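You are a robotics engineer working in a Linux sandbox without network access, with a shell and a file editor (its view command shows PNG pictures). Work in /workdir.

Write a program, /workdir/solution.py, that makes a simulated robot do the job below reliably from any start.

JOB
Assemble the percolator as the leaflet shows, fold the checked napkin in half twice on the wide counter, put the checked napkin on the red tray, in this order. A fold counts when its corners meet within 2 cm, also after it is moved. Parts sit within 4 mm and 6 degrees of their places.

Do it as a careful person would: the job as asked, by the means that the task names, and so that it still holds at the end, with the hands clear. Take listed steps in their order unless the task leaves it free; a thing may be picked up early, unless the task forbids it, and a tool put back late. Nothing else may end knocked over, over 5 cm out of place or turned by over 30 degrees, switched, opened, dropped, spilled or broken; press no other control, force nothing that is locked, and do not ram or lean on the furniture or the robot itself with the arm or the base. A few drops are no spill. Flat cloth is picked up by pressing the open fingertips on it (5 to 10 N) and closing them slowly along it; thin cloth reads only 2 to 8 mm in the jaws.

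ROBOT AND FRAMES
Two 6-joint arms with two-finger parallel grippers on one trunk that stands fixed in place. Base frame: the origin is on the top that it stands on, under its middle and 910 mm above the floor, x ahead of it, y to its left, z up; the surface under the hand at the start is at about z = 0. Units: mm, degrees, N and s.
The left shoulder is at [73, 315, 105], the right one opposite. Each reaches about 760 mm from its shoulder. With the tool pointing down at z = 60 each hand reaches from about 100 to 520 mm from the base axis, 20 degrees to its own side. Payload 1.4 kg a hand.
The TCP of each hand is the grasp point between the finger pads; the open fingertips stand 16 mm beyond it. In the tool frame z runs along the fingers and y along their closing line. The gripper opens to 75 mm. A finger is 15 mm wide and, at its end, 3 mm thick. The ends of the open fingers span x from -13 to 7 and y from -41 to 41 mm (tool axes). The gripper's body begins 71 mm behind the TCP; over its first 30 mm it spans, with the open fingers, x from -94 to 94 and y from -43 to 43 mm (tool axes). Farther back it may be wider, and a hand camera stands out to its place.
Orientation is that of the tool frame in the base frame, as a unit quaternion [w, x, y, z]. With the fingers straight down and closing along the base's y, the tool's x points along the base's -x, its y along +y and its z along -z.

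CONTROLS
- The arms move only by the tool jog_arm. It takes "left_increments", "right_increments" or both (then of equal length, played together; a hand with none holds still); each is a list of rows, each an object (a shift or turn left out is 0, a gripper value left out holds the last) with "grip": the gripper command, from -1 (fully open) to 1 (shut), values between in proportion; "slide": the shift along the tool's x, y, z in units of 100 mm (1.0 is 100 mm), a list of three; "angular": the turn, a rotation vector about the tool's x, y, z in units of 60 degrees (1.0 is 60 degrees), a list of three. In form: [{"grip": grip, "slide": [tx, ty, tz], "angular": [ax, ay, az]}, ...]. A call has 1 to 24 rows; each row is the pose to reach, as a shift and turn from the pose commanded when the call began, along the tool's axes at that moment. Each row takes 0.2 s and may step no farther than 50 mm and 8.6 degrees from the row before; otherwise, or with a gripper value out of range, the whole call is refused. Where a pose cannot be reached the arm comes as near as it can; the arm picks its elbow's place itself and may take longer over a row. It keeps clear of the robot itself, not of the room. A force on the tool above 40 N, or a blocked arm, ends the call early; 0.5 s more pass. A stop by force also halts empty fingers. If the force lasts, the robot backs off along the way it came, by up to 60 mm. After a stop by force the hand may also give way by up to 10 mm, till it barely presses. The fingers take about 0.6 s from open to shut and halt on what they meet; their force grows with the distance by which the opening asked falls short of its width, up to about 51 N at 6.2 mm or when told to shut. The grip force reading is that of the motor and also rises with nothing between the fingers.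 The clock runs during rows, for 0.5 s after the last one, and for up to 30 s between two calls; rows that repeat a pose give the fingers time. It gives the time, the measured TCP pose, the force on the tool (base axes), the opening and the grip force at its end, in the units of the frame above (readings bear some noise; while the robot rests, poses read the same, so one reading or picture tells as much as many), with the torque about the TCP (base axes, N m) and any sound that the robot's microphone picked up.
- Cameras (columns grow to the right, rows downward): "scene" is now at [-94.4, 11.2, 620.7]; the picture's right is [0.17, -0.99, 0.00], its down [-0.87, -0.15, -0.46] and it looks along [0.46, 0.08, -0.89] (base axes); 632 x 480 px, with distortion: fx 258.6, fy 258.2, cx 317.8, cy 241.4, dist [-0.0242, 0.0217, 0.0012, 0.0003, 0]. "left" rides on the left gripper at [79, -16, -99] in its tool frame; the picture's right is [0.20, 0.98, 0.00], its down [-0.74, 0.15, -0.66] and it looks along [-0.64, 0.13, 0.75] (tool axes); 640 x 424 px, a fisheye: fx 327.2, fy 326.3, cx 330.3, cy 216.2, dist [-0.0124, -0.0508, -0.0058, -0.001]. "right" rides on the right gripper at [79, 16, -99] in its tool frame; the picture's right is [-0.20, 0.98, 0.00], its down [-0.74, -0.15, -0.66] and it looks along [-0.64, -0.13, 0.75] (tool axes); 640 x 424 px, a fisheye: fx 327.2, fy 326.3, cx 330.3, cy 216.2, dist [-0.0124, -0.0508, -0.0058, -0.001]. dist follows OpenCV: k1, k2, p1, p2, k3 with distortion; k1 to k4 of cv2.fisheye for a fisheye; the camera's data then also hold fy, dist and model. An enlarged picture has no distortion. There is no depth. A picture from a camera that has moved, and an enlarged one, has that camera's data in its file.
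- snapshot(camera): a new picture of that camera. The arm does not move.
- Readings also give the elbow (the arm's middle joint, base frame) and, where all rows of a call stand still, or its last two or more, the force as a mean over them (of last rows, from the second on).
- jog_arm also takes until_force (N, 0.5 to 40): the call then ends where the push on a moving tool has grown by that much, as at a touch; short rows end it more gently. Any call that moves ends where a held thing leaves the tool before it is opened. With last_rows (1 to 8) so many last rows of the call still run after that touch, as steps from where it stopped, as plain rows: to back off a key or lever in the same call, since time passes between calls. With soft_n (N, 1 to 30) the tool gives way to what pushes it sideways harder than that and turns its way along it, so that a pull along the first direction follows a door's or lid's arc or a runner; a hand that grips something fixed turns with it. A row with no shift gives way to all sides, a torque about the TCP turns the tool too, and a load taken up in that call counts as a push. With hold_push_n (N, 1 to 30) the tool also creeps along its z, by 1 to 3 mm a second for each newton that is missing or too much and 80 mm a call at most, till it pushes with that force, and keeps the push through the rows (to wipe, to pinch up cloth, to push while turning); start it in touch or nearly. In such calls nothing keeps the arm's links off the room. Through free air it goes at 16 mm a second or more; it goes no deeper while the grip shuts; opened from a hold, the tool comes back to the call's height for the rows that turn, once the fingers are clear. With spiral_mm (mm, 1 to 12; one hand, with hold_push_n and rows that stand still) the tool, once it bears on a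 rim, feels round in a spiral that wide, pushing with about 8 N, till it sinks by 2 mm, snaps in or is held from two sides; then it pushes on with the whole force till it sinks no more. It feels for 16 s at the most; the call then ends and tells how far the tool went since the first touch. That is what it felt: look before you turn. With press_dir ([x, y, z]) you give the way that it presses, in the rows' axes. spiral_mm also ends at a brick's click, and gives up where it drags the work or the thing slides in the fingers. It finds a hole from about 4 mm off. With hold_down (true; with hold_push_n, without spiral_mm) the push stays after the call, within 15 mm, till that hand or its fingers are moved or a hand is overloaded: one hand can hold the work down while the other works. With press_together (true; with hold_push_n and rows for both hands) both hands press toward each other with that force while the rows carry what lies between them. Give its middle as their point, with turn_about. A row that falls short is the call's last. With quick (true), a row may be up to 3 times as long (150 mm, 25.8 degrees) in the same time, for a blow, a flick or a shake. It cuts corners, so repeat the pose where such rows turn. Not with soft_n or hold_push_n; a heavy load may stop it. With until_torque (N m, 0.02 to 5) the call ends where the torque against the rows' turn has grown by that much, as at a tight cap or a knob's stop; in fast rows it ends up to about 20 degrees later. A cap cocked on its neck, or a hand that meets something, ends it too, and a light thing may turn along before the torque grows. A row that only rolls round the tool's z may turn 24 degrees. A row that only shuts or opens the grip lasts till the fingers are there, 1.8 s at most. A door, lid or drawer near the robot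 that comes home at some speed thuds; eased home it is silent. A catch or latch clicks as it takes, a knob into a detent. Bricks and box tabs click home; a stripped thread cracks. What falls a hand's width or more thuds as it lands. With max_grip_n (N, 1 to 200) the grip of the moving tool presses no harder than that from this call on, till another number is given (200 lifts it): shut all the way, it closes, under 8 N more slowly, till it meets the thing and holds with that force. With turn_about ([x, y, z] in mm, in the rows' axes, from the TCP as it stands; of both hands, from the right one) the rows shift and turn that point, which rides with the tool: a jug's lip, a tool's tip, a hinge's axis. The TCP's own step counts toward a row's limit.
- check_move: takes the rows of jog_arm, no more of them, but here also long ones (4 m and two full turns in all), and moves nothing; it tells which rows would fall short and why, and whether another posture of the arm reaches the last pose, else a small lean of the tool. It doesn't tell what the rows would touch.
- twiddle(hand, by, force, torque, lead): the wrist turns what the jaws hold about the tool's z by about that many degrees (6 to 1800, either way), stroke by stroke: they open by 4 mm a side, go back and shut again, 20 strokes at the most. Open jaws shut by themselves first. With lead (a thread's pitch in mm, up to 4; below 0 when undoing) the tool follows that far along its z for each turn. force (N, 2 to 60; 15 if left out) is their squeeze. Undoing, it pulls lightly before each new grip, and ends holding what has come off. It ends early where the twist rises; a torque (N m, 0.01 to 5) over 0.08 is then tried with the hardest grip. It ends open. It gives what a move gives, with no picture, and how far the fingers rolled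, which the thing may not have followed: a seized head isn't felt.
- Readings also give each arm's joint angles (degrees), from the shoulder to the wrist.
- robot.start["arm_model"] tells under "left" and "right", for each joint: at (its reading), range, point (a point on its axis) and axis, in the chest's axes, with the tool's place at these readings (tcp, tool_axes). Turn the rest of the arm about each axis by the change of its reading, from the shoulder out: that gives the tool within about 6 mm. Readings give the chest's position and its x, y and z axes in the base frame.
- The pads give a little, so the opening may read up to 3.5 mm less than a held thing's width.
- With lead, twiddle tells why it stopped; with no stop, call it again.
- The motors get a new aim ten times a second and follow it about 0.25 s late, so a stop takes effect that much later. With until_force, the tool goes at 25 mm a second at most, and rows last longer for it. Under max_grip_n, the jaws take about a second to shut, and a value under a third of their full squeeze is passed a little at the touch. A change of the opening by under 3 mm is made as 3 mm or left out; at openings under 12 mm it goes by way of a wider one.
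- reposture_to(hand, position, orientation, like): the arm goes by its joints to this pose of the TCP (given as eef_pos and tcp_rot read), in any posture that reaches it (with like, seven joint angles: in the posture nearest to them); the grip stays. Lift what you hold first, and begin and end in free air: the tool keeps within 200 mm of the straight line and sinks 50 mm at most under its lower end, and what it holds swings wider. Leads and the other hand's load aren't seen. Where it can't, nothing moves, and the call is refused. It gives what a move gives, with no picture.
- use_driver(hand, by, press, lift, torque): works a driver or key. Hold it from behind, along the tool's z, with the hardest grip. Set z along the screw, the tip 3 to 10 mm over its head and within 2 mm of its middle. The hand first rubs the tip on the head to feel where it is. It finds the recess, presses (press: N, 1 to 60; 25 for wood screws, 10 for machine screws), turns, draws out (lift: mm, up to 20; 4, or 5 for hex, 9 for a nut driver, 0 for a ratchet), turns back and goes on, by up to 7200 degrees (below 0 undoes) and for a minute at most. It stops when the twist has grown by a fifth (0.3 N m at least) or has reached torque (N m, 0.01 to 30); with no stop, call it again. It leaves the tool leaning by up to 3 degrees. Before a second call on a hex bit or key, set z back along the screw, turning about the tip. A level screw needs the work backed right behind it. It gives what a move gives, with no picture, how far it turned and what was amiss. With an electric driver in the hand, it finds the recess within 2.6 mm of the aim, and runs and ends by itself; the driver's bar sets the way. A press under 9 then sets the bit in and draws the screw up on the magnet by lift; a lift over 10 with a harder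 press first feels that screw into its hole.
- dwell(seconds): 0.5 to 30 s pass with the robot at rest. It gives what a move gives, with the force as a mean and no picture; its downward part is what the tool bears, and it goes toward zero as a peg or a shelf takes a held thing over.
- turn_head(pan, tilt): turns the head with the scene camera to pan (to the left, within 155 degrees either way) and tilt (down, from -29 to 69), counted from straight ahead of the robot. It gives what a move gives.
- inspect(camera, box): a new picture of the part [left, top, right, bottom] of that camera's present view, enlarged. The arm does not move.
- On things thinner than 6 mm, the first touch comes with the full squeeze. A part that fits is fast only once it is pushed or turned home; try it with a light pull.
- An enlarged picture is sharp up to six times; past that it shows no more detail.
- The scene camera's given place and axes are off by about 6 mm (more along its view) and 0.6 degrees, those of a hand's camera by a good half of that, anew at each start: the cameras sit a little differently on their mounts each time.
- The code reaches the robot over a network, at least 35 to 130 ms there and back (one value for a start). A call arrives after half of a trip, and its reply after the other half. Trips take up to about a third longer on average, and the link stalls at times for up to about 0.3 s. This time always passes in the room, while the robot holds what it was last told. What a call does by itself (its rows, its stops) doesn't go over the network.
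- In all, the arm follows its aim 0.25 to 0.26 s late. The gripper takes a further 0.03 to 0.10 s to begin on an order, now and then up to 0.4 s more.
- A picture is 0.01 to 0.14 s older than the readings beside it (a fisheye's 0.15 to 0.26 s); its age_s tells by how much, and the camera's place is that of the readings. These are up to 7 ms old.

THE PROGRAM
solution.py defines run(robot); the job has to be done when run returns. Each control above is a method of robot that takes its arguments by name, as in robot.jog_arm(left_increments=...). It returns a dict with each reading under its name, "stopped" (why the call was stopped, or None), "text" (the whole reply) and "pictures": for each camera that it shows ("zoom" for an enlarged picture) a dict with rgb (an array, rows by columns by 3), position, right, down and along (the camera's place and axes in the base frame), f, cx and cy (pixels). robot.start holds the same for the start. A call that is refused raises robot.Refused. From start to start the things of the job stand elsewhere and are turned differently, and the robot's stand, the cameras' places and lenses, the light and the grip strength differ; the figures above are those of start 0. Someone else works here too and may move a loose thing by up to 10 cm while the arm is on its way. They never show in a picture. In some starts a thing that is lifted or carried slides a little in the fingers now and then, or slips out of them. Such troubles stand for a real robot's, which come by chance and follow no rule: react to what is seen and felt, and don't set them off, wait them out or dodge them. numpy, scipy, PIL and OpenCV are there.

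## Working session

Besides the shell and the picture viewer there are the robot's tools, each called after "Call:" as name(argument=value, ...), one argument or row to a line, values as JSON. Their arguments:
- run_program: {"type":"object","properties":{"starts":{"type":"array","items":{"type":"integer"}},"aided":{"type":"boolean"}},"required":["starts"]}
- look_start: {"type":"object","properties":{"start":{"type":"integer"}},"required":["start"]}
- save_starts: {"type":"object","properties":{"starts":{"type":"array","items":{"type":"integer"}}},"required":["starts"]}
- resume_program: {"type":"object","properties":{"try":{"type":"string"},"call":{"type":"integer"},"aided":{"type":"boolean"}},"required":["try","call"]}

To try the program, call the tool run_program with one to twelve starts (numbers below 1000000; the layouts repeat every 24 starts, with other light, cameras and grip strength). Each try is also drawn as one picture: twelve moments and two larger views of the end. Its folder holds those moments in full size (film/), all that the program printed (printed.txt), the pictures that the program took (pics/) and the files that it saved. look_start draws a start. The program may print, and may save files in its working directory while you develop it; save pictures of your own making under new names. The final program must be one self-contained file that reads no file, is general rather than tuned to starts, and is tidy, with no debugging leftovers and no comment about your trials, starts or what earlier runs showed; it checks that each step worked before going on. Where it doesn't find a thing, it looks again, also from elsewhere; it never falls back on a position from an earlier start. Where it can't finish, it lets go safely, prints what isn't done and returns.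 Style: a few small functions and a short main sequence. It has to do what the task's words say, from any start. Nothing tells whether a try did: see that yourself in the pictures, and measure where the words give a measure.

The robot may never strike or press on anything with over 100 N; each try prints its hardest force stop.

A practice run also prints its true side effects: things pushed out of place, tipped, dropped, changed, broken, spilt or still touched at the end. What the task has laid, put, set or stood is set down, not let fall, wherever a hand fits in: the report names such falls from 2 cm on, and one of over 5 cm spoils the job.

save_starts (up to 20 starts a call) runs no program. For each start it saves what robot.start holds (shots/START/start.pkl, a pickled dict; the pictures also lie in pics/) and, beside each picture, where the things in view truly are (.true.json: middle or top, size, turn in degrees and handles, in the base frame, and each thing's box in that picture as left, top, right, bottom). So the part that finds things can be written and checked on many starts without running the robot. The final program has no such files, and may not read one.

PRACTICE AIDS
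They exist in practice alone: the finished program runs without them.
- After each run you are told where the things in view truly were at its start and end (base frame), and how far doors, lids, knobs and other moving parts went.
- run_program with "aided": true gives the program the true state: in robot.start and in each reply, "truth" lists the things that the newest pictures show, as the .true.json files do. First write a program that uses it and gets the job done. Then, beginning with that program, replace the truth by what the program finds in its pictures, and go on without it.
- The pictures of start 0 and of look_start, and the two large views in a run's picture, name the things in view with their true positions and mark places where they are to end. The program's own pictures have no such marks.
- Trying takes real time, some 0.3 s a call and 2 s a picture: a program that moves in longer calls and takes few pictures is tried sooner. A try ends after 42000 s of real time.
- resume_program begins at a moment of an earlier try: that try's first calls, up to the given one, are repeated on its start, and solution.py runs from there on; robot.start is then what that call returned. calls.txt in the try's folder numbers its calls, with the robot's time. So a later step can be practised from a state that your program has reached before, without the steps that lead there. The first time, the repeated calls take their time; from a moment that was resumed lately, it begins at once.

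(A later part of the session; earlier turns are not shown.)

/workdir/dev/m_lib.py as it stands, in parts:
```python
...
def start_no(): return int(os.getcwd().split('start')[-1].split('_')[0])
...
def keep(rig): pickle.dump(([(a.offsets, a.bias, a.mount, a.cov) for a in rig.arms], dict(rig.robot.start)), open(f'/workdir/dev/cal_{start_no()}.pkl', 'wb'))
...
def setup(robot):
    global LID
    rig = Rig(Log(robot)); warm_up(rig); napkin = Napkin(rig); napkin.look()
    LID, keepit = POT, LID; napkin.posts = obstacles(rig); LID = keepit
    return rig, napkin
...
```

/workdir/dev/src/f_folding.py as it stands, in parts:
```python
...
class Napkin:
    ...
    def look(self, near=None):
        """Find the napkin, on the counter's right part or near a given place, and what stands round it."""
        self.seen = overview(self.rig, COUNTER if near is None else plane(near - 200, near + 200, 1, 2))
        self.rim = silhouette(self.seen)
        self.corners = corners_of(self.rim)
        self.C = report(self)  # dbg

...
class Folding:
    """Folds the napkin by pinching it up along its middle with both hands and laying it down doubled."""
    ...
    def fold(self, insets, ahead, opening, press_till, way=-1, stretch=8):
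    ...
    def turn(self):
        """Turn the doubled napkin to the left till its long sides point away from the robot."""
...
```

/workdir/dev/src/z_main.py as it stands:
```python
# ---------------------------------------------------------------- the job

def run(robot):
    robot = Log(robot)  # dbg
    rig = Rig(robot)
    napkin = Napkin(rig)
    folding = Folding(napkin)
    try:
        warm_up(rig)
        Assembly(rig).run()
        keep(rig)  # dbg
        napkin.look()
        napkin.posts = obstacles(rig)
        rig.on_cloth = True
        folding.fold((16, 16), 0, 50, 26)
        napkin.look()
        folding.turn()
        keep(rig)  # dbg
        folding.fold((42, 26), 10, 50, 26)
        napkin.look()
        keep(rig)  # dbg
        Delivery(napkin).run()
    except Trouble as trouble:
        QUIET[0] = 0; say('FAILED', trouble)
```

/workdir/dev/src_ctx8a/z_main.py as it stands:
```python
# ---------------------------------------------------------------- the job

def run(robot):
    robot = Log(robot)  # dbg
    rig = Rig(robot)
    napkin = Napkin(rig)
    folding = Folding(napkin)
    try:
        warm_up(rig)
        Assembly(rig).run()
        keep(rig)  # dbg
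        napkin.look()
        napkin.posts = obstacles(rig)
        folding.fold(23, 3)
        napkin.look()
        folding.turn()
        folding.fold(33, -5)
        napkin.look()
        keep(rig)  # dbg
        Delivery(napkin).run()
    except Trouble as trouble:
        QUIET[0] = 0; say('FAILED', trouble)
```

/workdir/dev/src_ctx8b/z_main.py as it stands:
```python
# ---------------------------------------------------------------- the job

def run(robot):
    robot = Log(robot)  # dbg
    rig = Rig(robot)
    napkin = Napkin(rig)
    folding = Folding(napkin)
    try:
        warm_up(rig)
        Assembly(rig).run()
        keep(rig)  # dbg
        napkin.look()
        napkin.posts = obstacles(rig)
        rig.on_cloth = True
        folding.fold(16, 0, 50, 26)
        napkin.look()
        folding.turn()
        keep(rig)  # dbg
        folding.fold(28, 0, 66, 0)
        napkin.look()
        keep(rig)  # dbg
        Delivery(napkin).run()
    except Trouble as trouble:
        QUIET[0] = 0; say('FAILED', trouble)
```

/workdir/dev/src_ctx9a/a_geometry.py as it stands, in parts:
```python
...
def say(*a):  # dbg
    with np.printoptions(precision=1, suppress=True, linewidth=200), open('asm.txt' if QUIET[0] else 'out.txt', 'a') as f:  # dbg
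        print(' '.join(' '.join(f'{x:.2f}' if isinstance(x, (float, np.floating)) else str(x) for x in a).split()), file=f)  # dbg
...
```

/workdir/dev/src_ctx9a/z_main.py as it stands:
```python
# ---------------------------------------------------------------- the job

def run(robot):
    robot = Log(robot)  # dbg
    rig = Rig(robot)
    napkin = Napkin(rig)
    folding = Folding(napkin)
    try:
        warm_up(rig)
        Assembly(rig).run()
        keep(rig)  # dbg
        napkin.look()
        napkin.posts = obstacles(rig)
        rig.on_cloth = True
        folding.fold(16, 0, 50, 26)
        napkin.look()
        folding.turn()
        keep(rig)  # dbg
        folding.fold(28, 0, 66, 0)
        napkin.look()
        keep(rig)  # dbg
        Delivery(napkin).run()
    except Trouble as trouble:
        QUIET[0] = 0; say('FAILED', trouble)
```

```bash
cd /workdir && cat dev/src/e_cloth_vision.py dev/src/g_delivery.py; cat dev/build.py; ls dev dev/src
```

```text
# ---------------------------------------------------------------- seeing the napkin

Layers = namedtuple('Layers', 'grid cloth counter checks')


def disk(radius):
    return cv2.getStructuringElement(cv2.MORPH_ELLIPSE, (2 * round(radius) + 1,) * 2)


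def layers(view, grid):
    """On a level grid: where the checked cloth shows, where the green counter does, and the checks' contrast."""
    res = grid[1, 0, 0] - grid[0, 0, 0]
    image = view.top_down(grid)
    seen = np.isfinite(image).all(-1)
    r, g, b = np.moveaxis(np.nan_to_num(image) + 4, -1, 0)
    counter, yellow = (r < 0.7 * g) & (b < 1.1 * g) & seen, (g - b) / (g + b)
    dots = (yellow > 0.2) & (r > 0.9 * g) & (r < 1.7 * g) & (g > 50) & seen
    level = blur(g * dots, 20 / res) / (blur(dots, 20 / res) + 1e-6)
    cloth = (cv2.dilate(dots.astype(np.uint8), disk(12 / res)) > 0) & ~counter & (g > 0.7 * level) & seen
    share = blur(cloth, 12 / res) + 1e-6
    checks = (yellow - blur(yellow * cloth, 12 / res) / share) * cloth
    return Layers(grid, cloth, counter, checks / np.sqrt(blur(checks ** 2, 12 / res) / share + 1e-3))


COUNTER = plane((90, -480), (640, 90), 1, 2)


def overview(rig, grid):
    """The layers as the scene camera shows them, with the hands out of its way."""
    rig.park()
    view = rig.scene(grid[[0, -1], 0, 0], grid[0, [0, -1], 1])
    cv2.imwrite(f's{rig.robot.n:03d}_look.jpg', cv2.resize(view.rgb[..., ::-1].astype(np.uint8), (632, 480)))  # dbg
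    return layers(view, grid)


def calibrate(arm, reference, sigma=0.5):
    """Match the hand camera's picture of the napkin to the scene camera's, and learn the arm's errors from it."""
    view, move = arm.look(), np.zeros(6)
    start, H = view.pose, arm.sensitivity(view.eye)
    prior = np.linalg.inv(H @ (arm.cov + DRIFT) @ H.T + np.diag([1, 1, 1, .005, .005, .005]) ** 2)
    for scale in np.repeat((7, 4, 2, 1), 5):
        seen, rays = layers(view, reference.grid), reference.grid - view.eye
        known, both = (seen.cloth | seen.counter) & (reference.cloth | reference.counter), seen.cloth & reference.cloth
        terms = [(3 * seen.cloth, 3 * reference.cloth, known), (seen.checks, reference.checks, both)]
        A, b = prior.copy(), -prior @ move
        for mine, theirs, mask in terms[:2 if scale <= 2 else 1]:
            mine, theirs = (blur(image * mask, scale) / (blur(mask, scale) + 1e-3) for image in (mine, theirs))
            (gx, gy), error, d = np.array(np.gradient((mine + theirs) / 2, 2))[:, mask], (mine - theirs)[mask], rays[mask]
            slope = np.c_[gx, gy, -(gx * d[:, 0] + gy * d[:, 1]) / d[:, 2]]
            J = np.c_[slope, np.cross(d, slope)]
            weighted = J.T * 0.5 / scale ** 2 / ((norm(d) / 200) ** 2 + 0.5) / (1 + (error / 0.7) ** 2)
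            A, b = A + weighted @ J, b + weighted @ error
        move = move + np.linalg.solve(A, b)
        view.pose = nudge(start, move)
    match = np.corrcoef(seen.checks[both], reference.checks[both])[0, 1] if both.sum() > 200 else 0
    fits = match > 0.65 or match > 0.25 and np.mean((seen.cloth == reference.cloth)[known]) > 0.9
    if not fits or match < .6: say('cal', arm.side[0], (move * [1, 1, 1, 57, 57, 57]).round(), match, np.mean((seen.cloth == reference.cloth)[known]))  # dbg
    if fits:
        arm.learn(start[:3, 3], move, np.array([1, 1, 1, .01, .01, .01]) * sigma)
    return fits


def warm_up(rig):
    """Learn the left arm's errors from two looks at the napkin."""
    arm = rig.left
    for hand in rig.arms:
        rig.rise(hand, 200)
    reference = overview(rig, COUNTER)
    poses = [tips_at(p, arm.bearing(p) + roll, 10) for p, roll in (([300, -60, 0], 15), ([330, -20, 0], -15))]
    rig.go({arm: arm.swing(arm.raised(poses[0], 260))}, width=75)
    for T in poses:
        rig.go({arm: arm.raised(T, 170)})
        if not arm.mount.any():
            arm.find_mount()
        calibrate(arm, reference)
    rig.rise(arm, 250)


def silhouette(seen):
    """The points on the rim of the largest piece of cloth."""
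    mask = cv2.morphologyEx(seen.cloth.astype(np.uint8), cv2.MORPH_OPEN, disk(1))
    rims = cv2.findContours(mask, cv2.RETR_EXTERNAL, cv2.CHAIN_APPROX_NONE)[0]
    rim = max(rims, key=cv2.contourArea, default=[])
    if len(rim) < 150:
        raise Trouble('the napkin is not in sight')
    return seen.grid[rim[:, 0, 1], rim[:, 0, 0]] * FLAT


def corners_of(rim):
    """The near left, near right, far right and far left corner of a roughly oblong rim."""
    box = np.c_[cv2.boxPoints(cv2.minAreaRect(rim[:, :2].astype(np.float32))), np.zeros(4)]
    yaw, corners = (heading(box[1] - box[0]) + 45) % 90 - 45, []
    for angle in (135, 225, 315, 45):
        reach = rim @ towards(yaw + angle)
        corners.append(rim[reach > reach.max() - 2].mean(0) + 2 * towards(yaw + angle))
    return np.array(corners)


MAST = np.array([40.0, 0.0, 0.0])


def obstacles(rig):
    """Posts (place, radius, top) that stand for the pot, its knob, handle and spout, the mast and the microwave."""
    pot, view = find_pot(rig, LID)
    ways = circle([0, 0, 0], 1, 72)
    ring = view.top_down(np.array([pot + r * ways + UP * z for r, z in ((55, 100), (65, 100), (75, 95), (75, 80))])) + 4
    black = (ring.max(-1) < 0.6 * np.nanmedian(ring.max(-1))) & (ring[..., 0] > 0.5 * ring[..., 1])
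    handle = ways[np.argmax(black.mean(0) + 0.2 * ways @ unit(pot - view.eye))]
    grid = plane((200, -700), (600, -350), 0, 2)
    red, green, _ = np.moveaxis(np.nan_to_num(rig.scene((200, 600), (-700, -350)).top_down(grid)), -1, 0)
    level = np.log(blur(np.maximum(green - red, 0), 1) + 8)
    front = grid[0, 3 + np.clip(level[:, 6:] - level[:, :-6], 0, 1).mean(0).argmax(), 1]
    return [(pot, 44, 118), (pot, 10, 150), (pot + 65 * handle, 15, 110), (pot - 50 * handle, 10, 118),
            (MAST, 30, 600), (np.array([330, front + 45 - 5000, 0]), 5000, 300)]


# ---------------------------------------------------------------- the way to the tray

HALF = 90  # half the side of the twice folded napkin
POSES = np.stack(np.meshgrid(np.arange(100, 410, 10), np.arange(-340, 300, 10), np.arange(20, 230, 6), indexing='ij'), -1)
STEPS = lattice(*[(-1, 0, 1)] * 3).astype(int)


def square_room(poses, posts):
    """The room between the posts and the folded napkin at the poses (x, y, heading)."""
    room = np.inf
    for place, radius, _ in posts:
        d = (place[0] - poses[..., 0] + 1j * (place[1] - poses[..., 1])) * np.exp(-1j * np.radians(poses[..., 2]))
        dx, dy = np.abs(d.real) - HALF, np.abs(d.imag) - HALF
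        room = np.minimum(room, np.hypot(np.maximum(dx, 0), np.maximum(dy, 0)) + np.minimum(np.maximum(dx, dy), 0) - radius)
    return room


def tightness(room):
    return 1 + (np.maximum(25 - room, 0) / 8) ** 2


def pull_cost(poses, tray, posts, base):
    """How bad it is to pull the napkin straight ahead from these poses on to the tray."""
    angle, places = np.radians(poses[..., 2]), poses * FLAT
    ways = np.stack([np.cos(angle), np.sin(angle), 0 * angle], -1)
    ahead, aside = np.sum((tray[:3, 3] - places) * ways, -1), np.cross(ways, tray[:3, 3] - places)[..., 2]
    rooms = [square_room(poses + ways * ahead[..., None] * f, posts) for f in np.linspace(0, 1, 10)]
    cramped = np.maximum(195 - norm(places + ways * HALF / 2 - base), 0) + np.maximum(15 - off_tray(tray, places + ways * (HALF + 20)), 0)
    return 2 * np.abs(ahead) / 10 * np.mean(tightness(np.array(rooms)), 0) + (aside / 8) ** 2 + cramped + 1e3 * ((ahead < 0) | (poses[..., 2] > 100))


def plan_lane(pose, tray, posts, base):
    """The poses (x, y, heading) through which the napkin slides to where it is best pulled on to the tray."""
    square = lattice(*[np.linspace(-TRAY_HALF, TRAY_HALF, 9)] * 2, [0])
    rim = [(p, -10, 0) for p in apply(tray, square[np.abs(square).max(1) == TRAY_HALF])]
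    costs, stop = tightness(square_room(POSES, posts + rim)), pull_cost(POSES, tray, posts, base)
    to_go, lengths = stop, 0.5 * norm(STEPS)
    for _ in range(90):
        to_go = np.minimum(stop, costs + grey_erosion(to_go, structure=-lengths.reshape(3, 3, 3), mode='nearest'))
    index, path = np.unravel_index(norm(POSES - pose).argmin(), stop.shape), [pose]
    while to_go[index] < stop[index] - 4 * (len(path) == 1):
        options = np.clip(index + STEPS, 0, np.array(stop.shape) - 1)
        index = tuple(options[np.argmin(to_go[tuple(options.T)] + lengths)])
        path.append(POSES[index])
    return uniform_filter1d(np.array(path + path[-1:] * 2, float), 5, axis=0, mode='nearest') if path[1:] else []


class Delivery:
    """Takes the folded napkin to the tray. It stays lying all the way, as its layers would slip if it hung."""

    def __init__(self, napkin):
        self.rig, self.napkin = napkin.rig, napkin
        self.heading, self.tray = 180, None  # the way that the second crease faces

    def look(self, near):
        """Find the napkin, and which of its sides is the second crease."""
        self.napkin.look(near)
        self.heading += (heading(self.napkin.forward) - self.heading + 45) % 90 - 45

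    def stage(self):
        """Slide the napkin round the pot, crease first, till it lies before the tray."""
        rig, napkin = self.rig, self.napkin
        posts = [napkin.posts[0], (MAST, 30, 0), napkin.posts[-1]]
        posts += [(arm.base + [0, y, 0], 50 - abs(y) / 4, 0) for arm in rig.arms for y in (-65, 0, 65)]
        for _ in range(10):
            pose = at_height(napkin.middle, self.heading)
            path = plan_lane(pose, self.tray, posts, rig.left.base)
            if len(path) < 5:
                return
            arm = rig.right if pose[1] < -120 else rig.left
            reach = np.maximum(norm((path - pose) * FLAT) / 170, (path[:, 1] + 170) / 100 * (arm is rig.right))
            path = path[np.maximum.accumulate(reach) < 1]
            say('lane', pose.round(), path[-1].round(), square_room(path, posts).min())  # dbg
            napkin.slide(arm, napkin.middle, [motion(napkin.middle, (step - pose) * FLAT, step[2] - pose[2]) for step in path])
            self.heading += 0.85 * (path[-1, 2] - pose[2])
            self.look(path[-1] * FLAT)
        raise Trouble('the napkin does not get to the tray')

    def pull(self):
        """Pin the napkin behind its crease, roll the crease up against that finger, and draw it over the tray's rim."""
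        rig, napkin, arm, way = self.rig, self.napkin, self.rig.left, towards(self.heading)
        pin = napkin.edge(napkin.middle, way) - way * 42
        move = (self.tray[:3, 3] - napkin.middle) * FLAT
        napkin.approach(arm, pin + way * OPENING / 2, self.heading + np.array([-90, 90]),
                        [rigid(p=way * d + UP * 35) for d in (-30, 50, 130)], OPENING)
        close(arm, 'g')  # dbg
        rows = [jog_row(inv(arm.pose) @ shift(arm.pose, way * (max(width, 8) - OPENING) / 2), width)
                for width in (*range(OPENING, 12, -4), 0, 0, 0)]
        try:
            rig.jog({arm: rows}, hold_push_n=PRESS, press_dir=downward(arm))
        except Trouble:
            rig.jaws(arm, 0, 0)
        say('rolled', arm.width); close(arm, 'g')  # dbg
        if arm.width > 1:
            held = arm.pose
            rig.go({arm: shift(held, UP * 40)}, step=10)
            moves = [way * (move @ way) * f for f in (0.1, 0.3, 0.5, 0.7)] + [move]
            rig.go({arm: [arm.raised(shift(held, d), 35) for d in moves]}, step=8)
            rig.go({arm: arm.raised(shift(held, move), TRAY_FLOOR + 10)}, step=8)
            shot(rig, 'x'); close(arm, 'g')  # dbg
        rig.jaws(arm, 20, 40, 60)
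        rig.rise(arm, 200)
        self.look(self.tray[:3, 3] * FLAT)

    def tidy(self):
        """Slide the napkin clear of the tray's rim."""
        napkin = self.napkin
        for _ in range(3):
            say('tidy', off_tray(self.tray, napkin.rim).max())  # dbg
            if off_tray(self.tray, napkin.rim).max() < -12:
                return
            move = (self.tray[:3, 3] - napkin.middle) * FLAT
            angle = (heading(self.tray[:3, 0]) - self.heading + 45) % 90 - 45
            napkin.slide(self.rig.left, at_height(napkin.middle, TRAY_FLOOR),
                         [motion(napkin.middle, move * f, angle * f) for f in np.linspace(0.2, 1, 5)])
            self.look(self.tray[:3, 3] * FLAT)

    def run(self):
        self.look(self.napkin.middle)
        self.tray = find_tray(self.rig.scene((110, 620), (90, 640), (0, 20)))
        self.stage()
        self.pull()
        self.tidy()


import sys,glob,re
final='--final' in sys.argv; extra=[a for a in sys.argv[1:] if a.endswith('.py')]
files=sorted(glob.glob('/workdir/dev/src/[a-y]_*.py'))+([] if final else ['/workdir/dev/m_lib.py'])+(extra or ['/workdir/dev/src/z_main.py'])
s=''.join(open(f).read() for f in files)
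if final: s=''.join(l for l in s.splitlines(True) if not l.rstrip().endswith('# dbg'))
open('/workdir/solution.py','w').write(s); compile(s,'solution.py','exec'); print(len(s.splitlines()),'lines')

import dis,builtins,types
g={}; exec(compile(s,'solution.py','exec'),g)
def walk(c):
    for i in dis.get_instructions(c):
        if i.opname=='LOAD_GLOBAL' and i.argval not in g and not hasattr(builtins,i.argval): print('UNDEFINED',i.argval,c.co_name); globals()['bad']=1
    for k in c.co_consts:
        if isinstance(k,types.CodeType): walk(k)
bad=0; walk(compile(s,'solution.py','exec')); sys.exit(bad)
dev:
__pycache__
asm.py
base.py
build.py
cal.pkl
cal0.pkl
cal1.pkl
cal2.pkl
cal4.pkl
cal_0.pkl
cal_12.pkl
cal_17.pkl
cal_19.pkl
cal_2.pkl
cal_28.pkl
cal_29.pkl
cal_3.pkl
cal_4.pkl
cal_41.pkl
cal_42.pkl
cal_51.pkl
cal_53.pkl
cal_9.pkl
calls.py
cam.py
dims.py
ed.py
errs.py
fing.py
kin.py
layouts.py
lib.py
m_asm.py
m_c1.py
m_c2.py
m_f1.py
m_f2.py
m_k1.py
m_k2.py
m_k3.py
m_k4.py
m_k5.py
m_k6.py
m_k7.py
m_k8.py
m_k9.py
m_lib.py
m_p1.py
m_t.py
off.py
ov.py
parts.py
play.py
pnp.pkl
pnp.py
pnp2.pkl
pnp2.py
reg.pkl
reg.py
rig.py
rings.py
src
src_ctx5
src_ctx7a
src_ctx8a
src_ctx8b
src_ctx9a
t1.py
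t2.py
t3.py
t4.py
t5.py
t6.py
t7.py
tune.py
tune2.py

dev/src:
a_geometry.py
b_robot.py
c_parts.py
d_assembly.py
e_cloth_vision.py
f_folding.py
g_delivery.py
z_main.py
```

```bash
cd /workdir && cat dev/m_lib.py dev/m_k7.py f2.sh ridge.py; cat runs/070_start41/out.txt; nproc
```

```text
def nap(rig):
    t = [t for t in rig.robot.truth if t['name'] == 'checked napkin']
    return (np.array(t[0]['own_corners']), {k: v for k, v in t[0].items() if k not in ('name', 'own_corners', 'box')}) if t else (None, None)
def start_no(): return int(os.getcwd().split('start')[-1].split('_')[0])
def variant(): return start_no() // 24
def shot(rig, tag, full=False):
    v = rig.scene((110, 600), (-460, 60)); C, t = nap(rig)
    if tag != 'x': cv2.imwrite(f's{rig.robot.n:03d}_{tag}.jpg', cv2.resize(v.rgb[..., ::-1].astype(np.uint8), (632, 480)))
    if C is not None and tag == 'look': say(tag, str(C.astype(int).tolist()).replace(' ', ''), norm(C - np.roll(C, -1, 0)).round(), norm(C[:2] - C[2:]).round(), 'z', t['top_z'], '#', rig.robot.n)
    return v
def hand(arm, tag):
    cv2.imwrite(f's{arm.rig.robot.n:03d}_{tag}.jpg', arm.look().rgb[..., ::-1].astype(np.uint8))
def keep(rig): pickle.dump(([(a.offsets, a.bias, a.mount, a.cov) for a in rig.arms], dict(rig.robot.start)), open(f'/workdir/dev/cal_{start_no()}.pkl', 'wb'))
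def resume(robot):
    cal, start = pickle.load(open(f'/workdir/dev/cal_{start_no()}.pkl', 'rb')); log = Log(robot); now = log.start; log.start = start; rig = Rig(log)
    for a, c in zip(rig.arms, cal): a.offsets, a.bias, a.mount, a.cov = c; a.update(now)
    return rig
def close(arm, tag):
    v = arm.look(apply(arm.pose, lattice((-30, 50), (-60, 60), (-10, 20)))); cv2.imwrite(f's{arm.rig.robot.n:03d}_{tag}.jpg', cv2.resize(v.rgb[..., ::-1].astype(np.uint8), (632, 480)))
def run_no(): return int(os.path.basename(os.getcwd().split('_start')[0]))
def report(N):
    C, t = nap(N.rig)
    if C is None: say('look', N.middle[:2].round(), N.sides.round(), '#', N.rig.robot.n); return
    D = norm(C[:, None] - C); f = N.forward; rel = (C - C.mean(0)) @ np.c_[f, np.cross(UP, f)]
    say('look', N.middle[:2].round(), round(heading(f)), N.sides.round(), 'gaps', *[round(d) for d in D[np.triu_indices(4, 1)] if d < 200], str(rel.round().astype(int).tolist()).replace(' ', '') if D.max() < 200 else str(np.round((C[np.argsort(C[:, 2])[::-1]][[0]] * 0 + C[[2, 3] if D[1, 2] < 200 else [1, 3]] - C[[1, 0] if D[1, 2] < 200 else [0, 2]]) @ np.c_[f, np.cross(UP, f)]).astype(int).tolist()).replace(' ', '') * int(np.sort(D[0])[1] < 200), 'z', round(t['top_z']), '#', N.rig.robot.n)
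    return C
def setup(robot):
    global LID
    rig = Rig(Log(robot)); warm_up(rig); napkin = Napkin(rig); napkin.look()
    LID, keepit = POT, LID; napkin.posts = obstacles(rig); LID = keepit
    return rig, napkin
def quiet(f, *a):
    QUIET[0] = 1
    try: return f(*a)
    finally: QUIET[0] = 0
def tent(N):
    rig = N.rig; [hand(a, 't') for a in rig.arms]; C = nap(rig)[0]
    if C is None or N.C is None: return
    second = N.sides[1] < 250; pairs = [(rig.right, 3, 2), (rig.right, 0, 1)] if second else [(rig.right, 1, 2), (rig.left, 0, 3)]
    say('tent', *[f'{norm(C[j] - a.tip):.0f}-{norm(C[i] - a.tip):.0f}' for a, i, j in pairs], 'z', *[round(a.tip[2]) for a in rig.arms], '#', rig.robot.n)
def laid(N):
    rig = N.rig; close(rig.right, 'q'); C = nap(rig)[0]
    if C is not None and N.sides[1] < 250: say('laid', C.mean(0)[:2].round(), str((C - C.mean(0))[:, :2].round().astype(int).tolist()).replace(' ', ''), *[a.tip.round() for a in rig.arms])
def hung(N):
    rig = N.rig
    if N.sides[1] > 250: return
    hand(rig.right, 'h'); C = nap(rig)[0]
    if C is not None: say('hung', str((C - rig.right.tip).round().astype(int).tolist()).replace(' ', ''), round(rig.left.tip[2]))
def run(robot):
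    rig, napkin = setup(robot); rig.on_cloth = True; F = Folding(napkin)
    try:
        F.fold((16, 16), 0, 50, 26, 1); napkin.look(); F.turn(); keep(rig)
        F.fold((26, 15), 0, 50, 26); napkin.look()
    except Trouble as t: say('FAILED', t)
#!/bin/bash
for d in "$@"; do echo "= $d"; grep -v -E "${V:-^stances|^mount|left the tool}" $d/out.txt | cut -c1-130; done
python3 ridge.py "$@"
import cv2,numpy as np,sys,glob
rows=[]
def g(im): return (255*(im/max(np.percentile(im,99),1)).clip(0,1)**.75).astype(np.uint8)
for d in sys.argv[1:]:
    def f(t,i=-1):
        try: return cv2.imread(sorted(glob.glob(f'{d}/s*_{t}.jpg'))[i])
        except: return np.zeros((480,640,3),np.uint8)
    ims=[g(f('c')[30:300,180:472]),g(f('p')[110:410,150:475]),g(f('o')[110:410,150:475]),g(f('t')[70:250,230:425]),f('h')[0:300,160:485],f('look')[60:400,130:498]]
    r=np.hstack([cv2.resize(i,(312,288),interpolation=cv2.INTER_CUBIC) for i in ims]); cv2.putText(r,d[5:],(2,14),0,.5,(0,255,255),1); rows.append(r)
cv2.imwrite('pics/m.png',np.vstack(rows))
mount left [ 5.3 -0.5 -0.1] 0.18
look [ 406. -170.] 11 [335. 337.] gaps z 3 # 13
stances [ 0. -1. 0.] [-10. -1. 0.] -1.72
mount right [-5.9 1.8 -1.9] 0.02
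NOTE None ['left hand out of reach, approached as far as the arm can: row 5 (row 5: joint 4 at its end (1 is at the shoulder); short by 7.0 mm and 2.0 degrees)']
level [15 -21 -20 0 -22 -13 12 0] [0 19 16 -13 0]
pinch 1.90 1.90
NOTE None ['left hand out of reach, approached as far as the arm can: row 4 (row 4: joint 4 at its end (1 is at the shoulder); short by 13.0 mm and 0.0 degrees)']
tent 151-144 148-145 z 22 37 # 47
look [ 332. -175.] -5 [177. 337.] gaps 21 13 [[12,-5],[20,-6]] z 17 # 55
turn 101.03 [-12.2 -0.8 0. ]
approach right [ 332.2 -174.7] -11.03 0 101.58
slid [ -7. -4. 101.] 20
look [ 321. -184.] 6 [330. 164.] gaps 19 11 [[4,11],[6,18]] z 17 # 96
turn -6.36 [-1.1 8.3 0. ]
stances [25. -1. 0.] [25. -1. 0.] 26.09
level [-15 -12 0 -10 0] [-25 0 0]
pinch 1.80 2.20
tent 164-156 143-153 z 33 46 # 122
hung [[10,-27,-159],[13,19,-147],[39,103,-176],[-70,108,-176]] 181
laid [ 422. -188.] [[10,-78],[10,-38],[46,56],[-66,60]] [ 279. -111. 20.] [ 283. -243. 15.]
look [ 352. -153.] 3 [153. 198.] gaps 36 143 159 108 129 115 [[-4,-79],[3,-43],[57,50],[-56,72]] z 45 # 131
2
```

```bash
cd /workdir && cat > dev/m_k10.py <<'E'
def run(robot):
    rig, napkin = setup(robot); rig.on_cloth = True; F = Folding(napkin)
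    try:
        F.fold((16, 16), -14, 50, 26, 1); napkin.look(); F.turn(); keep(rig)
        F.fold((20, 12), 0, 50, 26 if start_no() in (75, 89) else 0); napkin.look()
    except Trouble as t: say('FAILED', t)
E
python3 dev/build.py dev/m_k10.py
```

```text
1389 lines
```

Call:
run_program(
  starts=[75,77,89,90],
  aided=true,
)

```text
start 75: the program ran to its end; ended at 202 s after 131 calls; force stops 0; side effects: none; picture: runs/077_start75/film.png
truly, at the start (base frame, mm): percolator middle [441.0, 120.0, 58.0], turned -131.0 degrees; pump stem middle [281.0, 349.0, 56.0], turned -178.0 degrees; coffee strainer middle [407.0, 349.0, 22.0], turned -178.0 degrees; spreader disc middle [402.0, 480.0, 10.0], turned -178.0 degrees; percolator lid middle [278.0, 467.0, 24.0], turned -178.0 degrees; checked napkin middle [392.0, -166.0, 0.0], its own corners [[164.0, -63.0, 1.0], [288.0, -384.0, 1.0], [609.0, -266.0, 1.0], [486.0, 54.0, 1.0]], 100% lying open; wide counter top [400.0, 70.0, 0.0], turned -90.0 degrees; red tray top [339.0, 412.0, 4.0], turned -178.0 degrees; red tray middle [339.0, 412.0, 6.0], turned -178.0 degrees; microwave door middle [481.0, -493.0, 144.0], turned to 0.0 degrees (shut 0.0, open 100.0); microwave time dial middle [236.0, -468.0, 149.0], turned to 0.0 degrees (shut 0.0, open 330.0); microwave stop button middle [258.0, -477.0, 47.0], slid to -0.0 (shut 0.0, open 2.0); microwave start button middle [214.0, -477.0, 47.0], slid to -0.0 (shut 0.0, open 2.0); orange t-shirt middle [195.0, 794.0, 2.0], its own corners (two of the hem, then the upper outer ends) [[362.0, 1025.0, 2.0], [29.0, 1025.0, 2.0], [-57.0, 679.0, 3.0], [447.0, 679.0, 3.0]], the middle of its top edge [195.0, 591.0, 2.0], 100% lying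 open; microwave turntable middle [472.0, -663.0, 49.0], turned to 0.0 degrees (shut 0.0, open 90.0)
truly, at the end (base frame, mm): percolator middle [441.0, 120.0, 58.0], turned -131.0 degrees; pump stem middle [281.0, 349.0, 56.0], turned -178.0 degrees; coffee strainer middle [407.0, 349.0, 22.0], turned -178.0 degrees; spreader disc middle [402.0, 480.0, 10.0], turned -178.0 degrees; percolator lid middle [278.0, 467.0, 24.0], turned -178.0 degrees; checked napkin middle [327.0, -170.0, 11.0], its own corners [[438.0, -209.0, 1.0], [399.0, -186.0, 4.0], [411.0, -205.0, 3.0], [436.0, -247.0, 1.0]], 27% lying open; wide counter top [400.0, 70.0, 0.0], turned -90.0 degrees; red tray top [339.0, 412.0, 4.0], turned -178.0 degrees; microwave time dial middle [236.0, -468.0, 149.0], turned to 0.0 degrees (shut 0.0, open 330.0); microwave door middle [481.0, -493.0, 144.0], turned to 0.0 degrees (shut 0.0, open 100.0); microwave stop button middle [258.0, -477.0, 47.0], slid to -0.0 (shut 0.0, open 2.0); microwave start button middle [214.0, -477.0, 47.0], slid to -0.0 (shut 0.0, open 2.0); glass dish middle [425.0, -678.0, 296.0], turned 180.0 degrees; red tray middle [339.0, 412.0, 6.0], turned -178.0 degrees
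truly, parts that move: microwave door turns from 0 (shut) to 100 (open) degrees: 0 at the start, 0 to 0 on the way, 0 at the end; microwave time dial turns from 0 (shut) to 330 (open) degrees: 0 at the start, 0 to 0 on the way, 0 at the end; microwave stop button slides from 0 (shut) to 2 (open) mm: -0 at the start, -0 to -0 on the way, -0 at the end; microwave start button slides from 0 (shut) to 2 (open) mm: -0 at the start, -0 to -0 on the way, -0 at the end; microwave turntable turns from 0 (shut) to 90 (open) degrees: 0 at the start, 0 to 0 on the way, 0 at the end; toaster cancel button slides from 0 (shut) to 2 (open) mm: -0 at the start, -0 to -0 on the way, -0 at the end; toaster browning dial turns from 0 (shut) to 250 (open) degrees: 100 at the start, 100 to 100 on the way, 100 at the end; toaster lever slides from 0 (shut) to 76 (open) mm: -0 at the start, -0 to -0 on the way, -0 at the end

start 77: the program ran to its end; ended at 218 s after 134 calls; force stops 0; side effects: none; picture: runs/077_start77/film.png
truly, at the start (base frame, mm): percolator middle [386.0, 98.0, 58.0], turned -168.0 degrees; pump stem middle [278.0, 461.0, 56.0], turned 86.0 degrees; coil spring middle [329.0, 393.0, 12.0], turned 86.0 degrees; coffee strainer middle [263.0, 336.0, 22.0], turned 86.0 degrees; spreader disc middle [394.0, 326.0, 10.0], turned 86.0 degrees; percolator lid middle [395.0, 450.0, 24.0], turned 86.0 degrees; checked napkin middle [353.0, -197.0, 0.0], its own corners [[136.0, -73.0, 1.0], [228.0, -403.0, 1.0], [560.0, -318.0, 1.0], [468.0, 12.0, 1.0]], 100% lying open; wide counter top [400.0, 70.0, 0.0], turned -90.0 degrees; red tray top [333.0, 397.0, 4.0], turned 86.0 degrees; red tray middle [333.0, 397.0, 6.0], turned 86.0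 degrees; microwave door middle [481.0, -493.0, 144.0], turned to 0.0 degrees (shut 0.0, open 100.0); microwave time dial middle [236.0, -468.0, 149.0], turned to 0.0 degrees (shut 0.0, open 330.0); microwave stop button middle [258.0, -477.0, 47.0], slid to -0.0 (shut 0.0, open 2.0); orange t-shirt middle [195.0, 794.0, 2.0], its own corners (two of the hem, then the upper outer ends) [[362.0, 1025.0, 2.0], [29.0, 1025.0, 2.0], [-57.0, 679.0, 3.0], [447.0, 679.0, 3.0]], the middle of its top edge [195.0, 591.0, 2.0], 100% lying open; microwave start button middle [214.0, -477.0, 47.0], slid to -0.0 (shut 0.0, open 2.0); microwave turntable middle [472.0, -663.0, 49.0], turned to 0.0 degrees (shut 0.0, open 90.0)
truly, at the end (base frame, mm): percolator middle [386.0, 98.0, 58.0], turned -168.0 degrees; pump stem middle [278.0, 461.0, 56.0], turned 86.0 degrees; coil spring middle [329.0, 393.0, 12.0], turned 86.0 degrees; coffee strainer middle [263.0, 336.0, 22.0], turned 86.0 degrees; spreader disc middle [394.0, 326.0, 10.0], turned 86.0 degrees; percolator lid middle [395.0, 450.0, 24.0], turned 86.0 degrees; checked napkin middle [336.0, -183.0, 6.0], its own corners [[419.0, -235.0, 1.0], [402.0, -225.0, 4.0], [424.0, -276.0, 2.0], [422.0, -285.0, 1.0]], 29% lying open; red tray top [333.0, 397.0, 4.0], turned 86.0 degrees; microwave time dial middle [236.0, -468.0, 149.0], turned to 0.0 degrees (shut 0.0, open 330.0); microwave door middle [481.0, -493.0, 144.0], turned to 0.0 degrees (shut 0.0, open 100.0); microwave stop button middle [258.0, -477.0, 47.0], slid to -0.0 (shut 0.0, open 2.0); microwave start button middle [214.0, -477.0, 47.0], slid to -0.0 (shut 0.0, open 2.0); red tray middle [333.0, 397.0, 6.0], turned 86.0 degrees; glass dish middle [425.0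, -678.0, 296.0], turned 180.0 degrees
truly, parts that move: microwave door turns from 0 (shut) to 100 (open) degrees: 0 at the start, 0 to 0 on the way, 0 at the end; microwave time dial turns from 0 (shut) to 330 (open) degrees: 0 at the start, 0 to 0 on the way, 0 at the end; microwave stop button slides from 0 (shut) to 2 (open) mm: -0 at the start, -0 to -0 on the way, -0 at the end; microwave start button slides from 0 (shut) to 2 (open) mm: -0 at the start, -0 to -0 on the way, -0 at the end; microwave turntable turns from 0 (shut) to 90 (open) degrees: 0 at the start, 0 to 0 on the way, 0 at the end; toaster cancel button slides from 0 (shut) to 2 (open) mm: -0 at the start, -0 to -0 on the way, -0 at the end; toaster browning dial turns from 0 (shut) to 250 (open) degrees: 100 at the start, 100 to 100 on the way, 100 at the end

start 89: the program ran to its end; ended at 199 s after 128 calls; force stops 0; side effects: none; picture: runs/077_start89/film.png
truly, at the start (base frame, mm): percolator middle [354.0, 130.0, 58.0], turned -171.0 degrees; pump stem middle [406.0, 272.0, 56.0], turned -91.0 degrees; coil spring middle [351.0, 337.0, 12.0], turned -91.0 degrees; coffee strainer middle [414.0, 398.0, 22.0], turned -91.0 degrees; spreader disc middle [282.0, 400.0, 10.0], turned -91.0 degrees; percolator lid middle [288.0, 276.0, 24.0], turned -91.0 degrees; checked napkin middle [415.0, -180.0, 0.0], its own corners [[209.0, -39.0, 1.0], [275.0, -375.0, 1.0], [612.0, -316.0, 1.0], [545.0, 21.0, 1.0]], 100% lying open; wide counter top [400.0, 70.0, 0.0], turned -90.0 degrees; red tray top [347.0, 333.0, 4.0], turned -91.0 degrees; red tray middle [347.0, 333.0, 6.0], turned -91.0 degrees; microwave door middle [481.0, -493.0, 144.0], turned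 to 0.0 degrees (shut 0.0, open 100.0); microwave stop button middle [258.0, -477.0, 47.0], slid to -0.0 (shut 0.0, open 2.0); microwave start button middle [214.0, -477.0, 47.0], slid to -0.0 (shut 0.0, open 2.0); percolator leaflet middle [708.0, 161.0, 133.0], turned -84.0 degrees; microwave turntable middle [472.0, -663.0, 49.0], turned to 0.0 degrees (shut 0.0, open 90.0)
truly, at the end (base frame, mm): percolator middle [354.0, 130.0, 58.0], turned -171.0 degrees; pump stem middle [406.0, 272.0, 56.0], turned -91.0 degrees; coil spring middle [351.0, 337.0, 12.0], turned -91.0 degrees; coffee strainer middle [414.0, 398.0, 22.0], turned -91.0 degrees; spreader disc middle [282.0, 400.0, 10.0], turned -91.0 degrees; percolator lid middle [288.0, 276.0, 24.0], turned -91.0 degrees; checked napkin middle [338.0, -155.0, 3.0], its own corners [[423.0, -228.0, 1.0], [431.0, -196.0, 2.0], [425.0, -233.0, 3.0], [426.0, -250.0, 1.0]], 30% lying open; wide counter top [400.0, 70.0, 0.0], turned -90.0 degrees; red tray top [347.0, 333.0, 4.0], turned -91.0 degrees; microwave time dial middle [236.0, -468.0, 149.0], turned to 0.0 degrees (shut 0.0, open 330.0); microwave door middle [481.0, -493.0, 144.0], turned to 0.0 degrees (shut 0.0, open 100.0); red tray middle [347.0, 333.0, 6.0], turned -91.0 degrees; microwave stop button middle [258.0, -477.0, 47.0], slid to -0.0 (shut 0.0, open 2.0); microwave start button middle [214.0, -477.0, 47.0], slid to -0.0 (shut 0.0, open 2.0); glass dish middle [425.0, -678.0, 296.0], turned 180.0 degrees
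truly, parts that move: microwave door turns from 0 (shut) to 100 (open) degrees: 0 at the start, 0 to 0 on the way, 0 at the end; microwave stop button slides from 0 (shut) to 2 (open) mm: -0 at the start, -0 to -0 on the way, -0 at the end; microwave start button slides from 0 (shut) to 2 (open) mm: -0 at the start, -0 to -0 on the way, -0 at the end; microwave turntable turns from 0 (shut) to 90 (open) degrees: 0 at the start, 0 to 0 on the way, 0 at the end; microwave time dial turns from 0 (shut) to 330 (open) degrees: 0 at the start, 0 to 0 on the way, 0 at the end; toaster cancel button slides from 0 (shut) to 2 (open) mm: -0 at the start, -0 to -0 on the way, -0 at the end

start 90: the program ran to its end; ended at 197 s after 123 calls; force stops 0; side effects: none; picture: runs/077_start90/film.png
truly, at the start (base frame, mm): percolator middle [439.0, 66.0, 58.0], turned 9.0 degrees; pump stem middle [260.0, 223.0, 56.0], turned -161.0 degrees; coil spring middle [303.0, 296.0, 12.0], turned -161.0 degrees; coffee strainer middle [381.0, 257.0, 22.0], turned -161.0 degrees; spreader disc middle [339.0, 382.0, 10.0], turned -161.0 degrees; percolator lid middle [224.0, 335.0, 24.0], turned -161.0 degrees; checked napkin middle [376.0, -256.0, 0.0], its own corners [[175.0, -107.0, 1.0], [229.0, -446.0, 1.0], [568.0, -398.0, 1.0], [513.0, -60.0, 1.0]], 100% lying open; wide counter top [400.0, 20.0, 0.0], turned -90.0 degrees; red tray top [297.0, 299.0, 4.0], turned -161.0 degrees; red tray middle [297.0, 299.0, 6.0], turned -161.0 degrees; microwave door middle [481.0, -543.0, 144.0], turned to 0.0 degrees (shut 0.0, open 100.0); microwave time dial middle [236.0, -518.0, 149.0], turned to 0.0 degrees (shut 0.0, open 330.0); microwave stop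 button middle [258.0, -527.0, 47.0], slid to -0.0 (shut 0.0, open 2.0); percolator leaflet middle [680.0, 210.0, 133.0], turned -99.0 degrees; microwave start button middle [214.0, -527.0, 47.0], slid to -0.0 (shut 0.0, open 2.0); splint basket middle [630.0, 630.0, 43.0], turned -180.0 degrees
truly, at the end (base frame, mm): percolator middle [439.0, 74.0, 58.0], turned -10.0 degrees; pump stem middle [260.0, 223.0, 56.0], turned -161.0 degrees; coil spring middle [303.0, 296.0, 12.0], turned -161.0 degrees; coffee strainer middle [381.0, 257.0, 22.0], turned -161.0 degrees; spreader disc middle [339.0, 382.0, 10.0], turned -161.0 degrees; percolator lid middle [224.0, 335.0, 24.0], turned -161.0 degrees; checked napkin middle [335.0, -209.0, 5.0], its own corners [[421.0, -264.0, 1.0], [426.0, -260.0, 3.0], [424.0, -297.0, 1.0], [425.0, -294.0, 1.0]], 29% lying open; wide counter top [400.0, 20.0, 0.0], turned -90.0 degrees; red tray top [297.0, 299.0, 4.0], turned -161.0 degrees; microwave time dial middle [236.0, -518.0, 149.0], turned to 0.0 degrees (shut 0.0, open 330.0); microwave door middle [481.0, -543.0, 144.0], turned to 0.0 degrees (shut 0.0, open 100.0); red tray middle [297.0, 299.0, 6.0], turned -161.0 degrees; microwave stop button middle [258.0, -527.0, 47.0], slid to -0.0 (shut 0.0, open 2.0); microwave start button middle [214.0, -527.0, 47.0], slid to -0.0 (shut 0.0, open 2.0); glass dish middle [425.0, -728.0, 296.0], turned 180.0 degrees
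truly, parts that move: microwave door turns from 0 (shut) to 100 (open) degrees: 0 at the start, 0 to 0 on the way, 0 at the end; microwave time dial turns from 0 (shut) to 330 (open) degrees: 0 at the start, 0 to 0 on the way, 0 at the end; microwave stop button slides from 0 (shut) to 2 (open) mm: -0 at the start, -0 to -0 on the way, -0 at the end; microwave start button slides from 0 (shut) to 2 (open) mm: -0 at the start, -0 to -0 on the way, -0 at the end; microwave turntable turns from 0 (shut) to 90 (open) degrees: 0 at the start, 0 to 0 on the way, 0 at the end; toaster cancel button slides from 0 (shut) to 2 (open) mm: -0 at the start, -0 to -0 on the way, -0 at the end; toaster browning dial turns from 0 (shut) to 250 (open) degrees: 100 at the start, 100 to 100 on the way, 100 at the end
```

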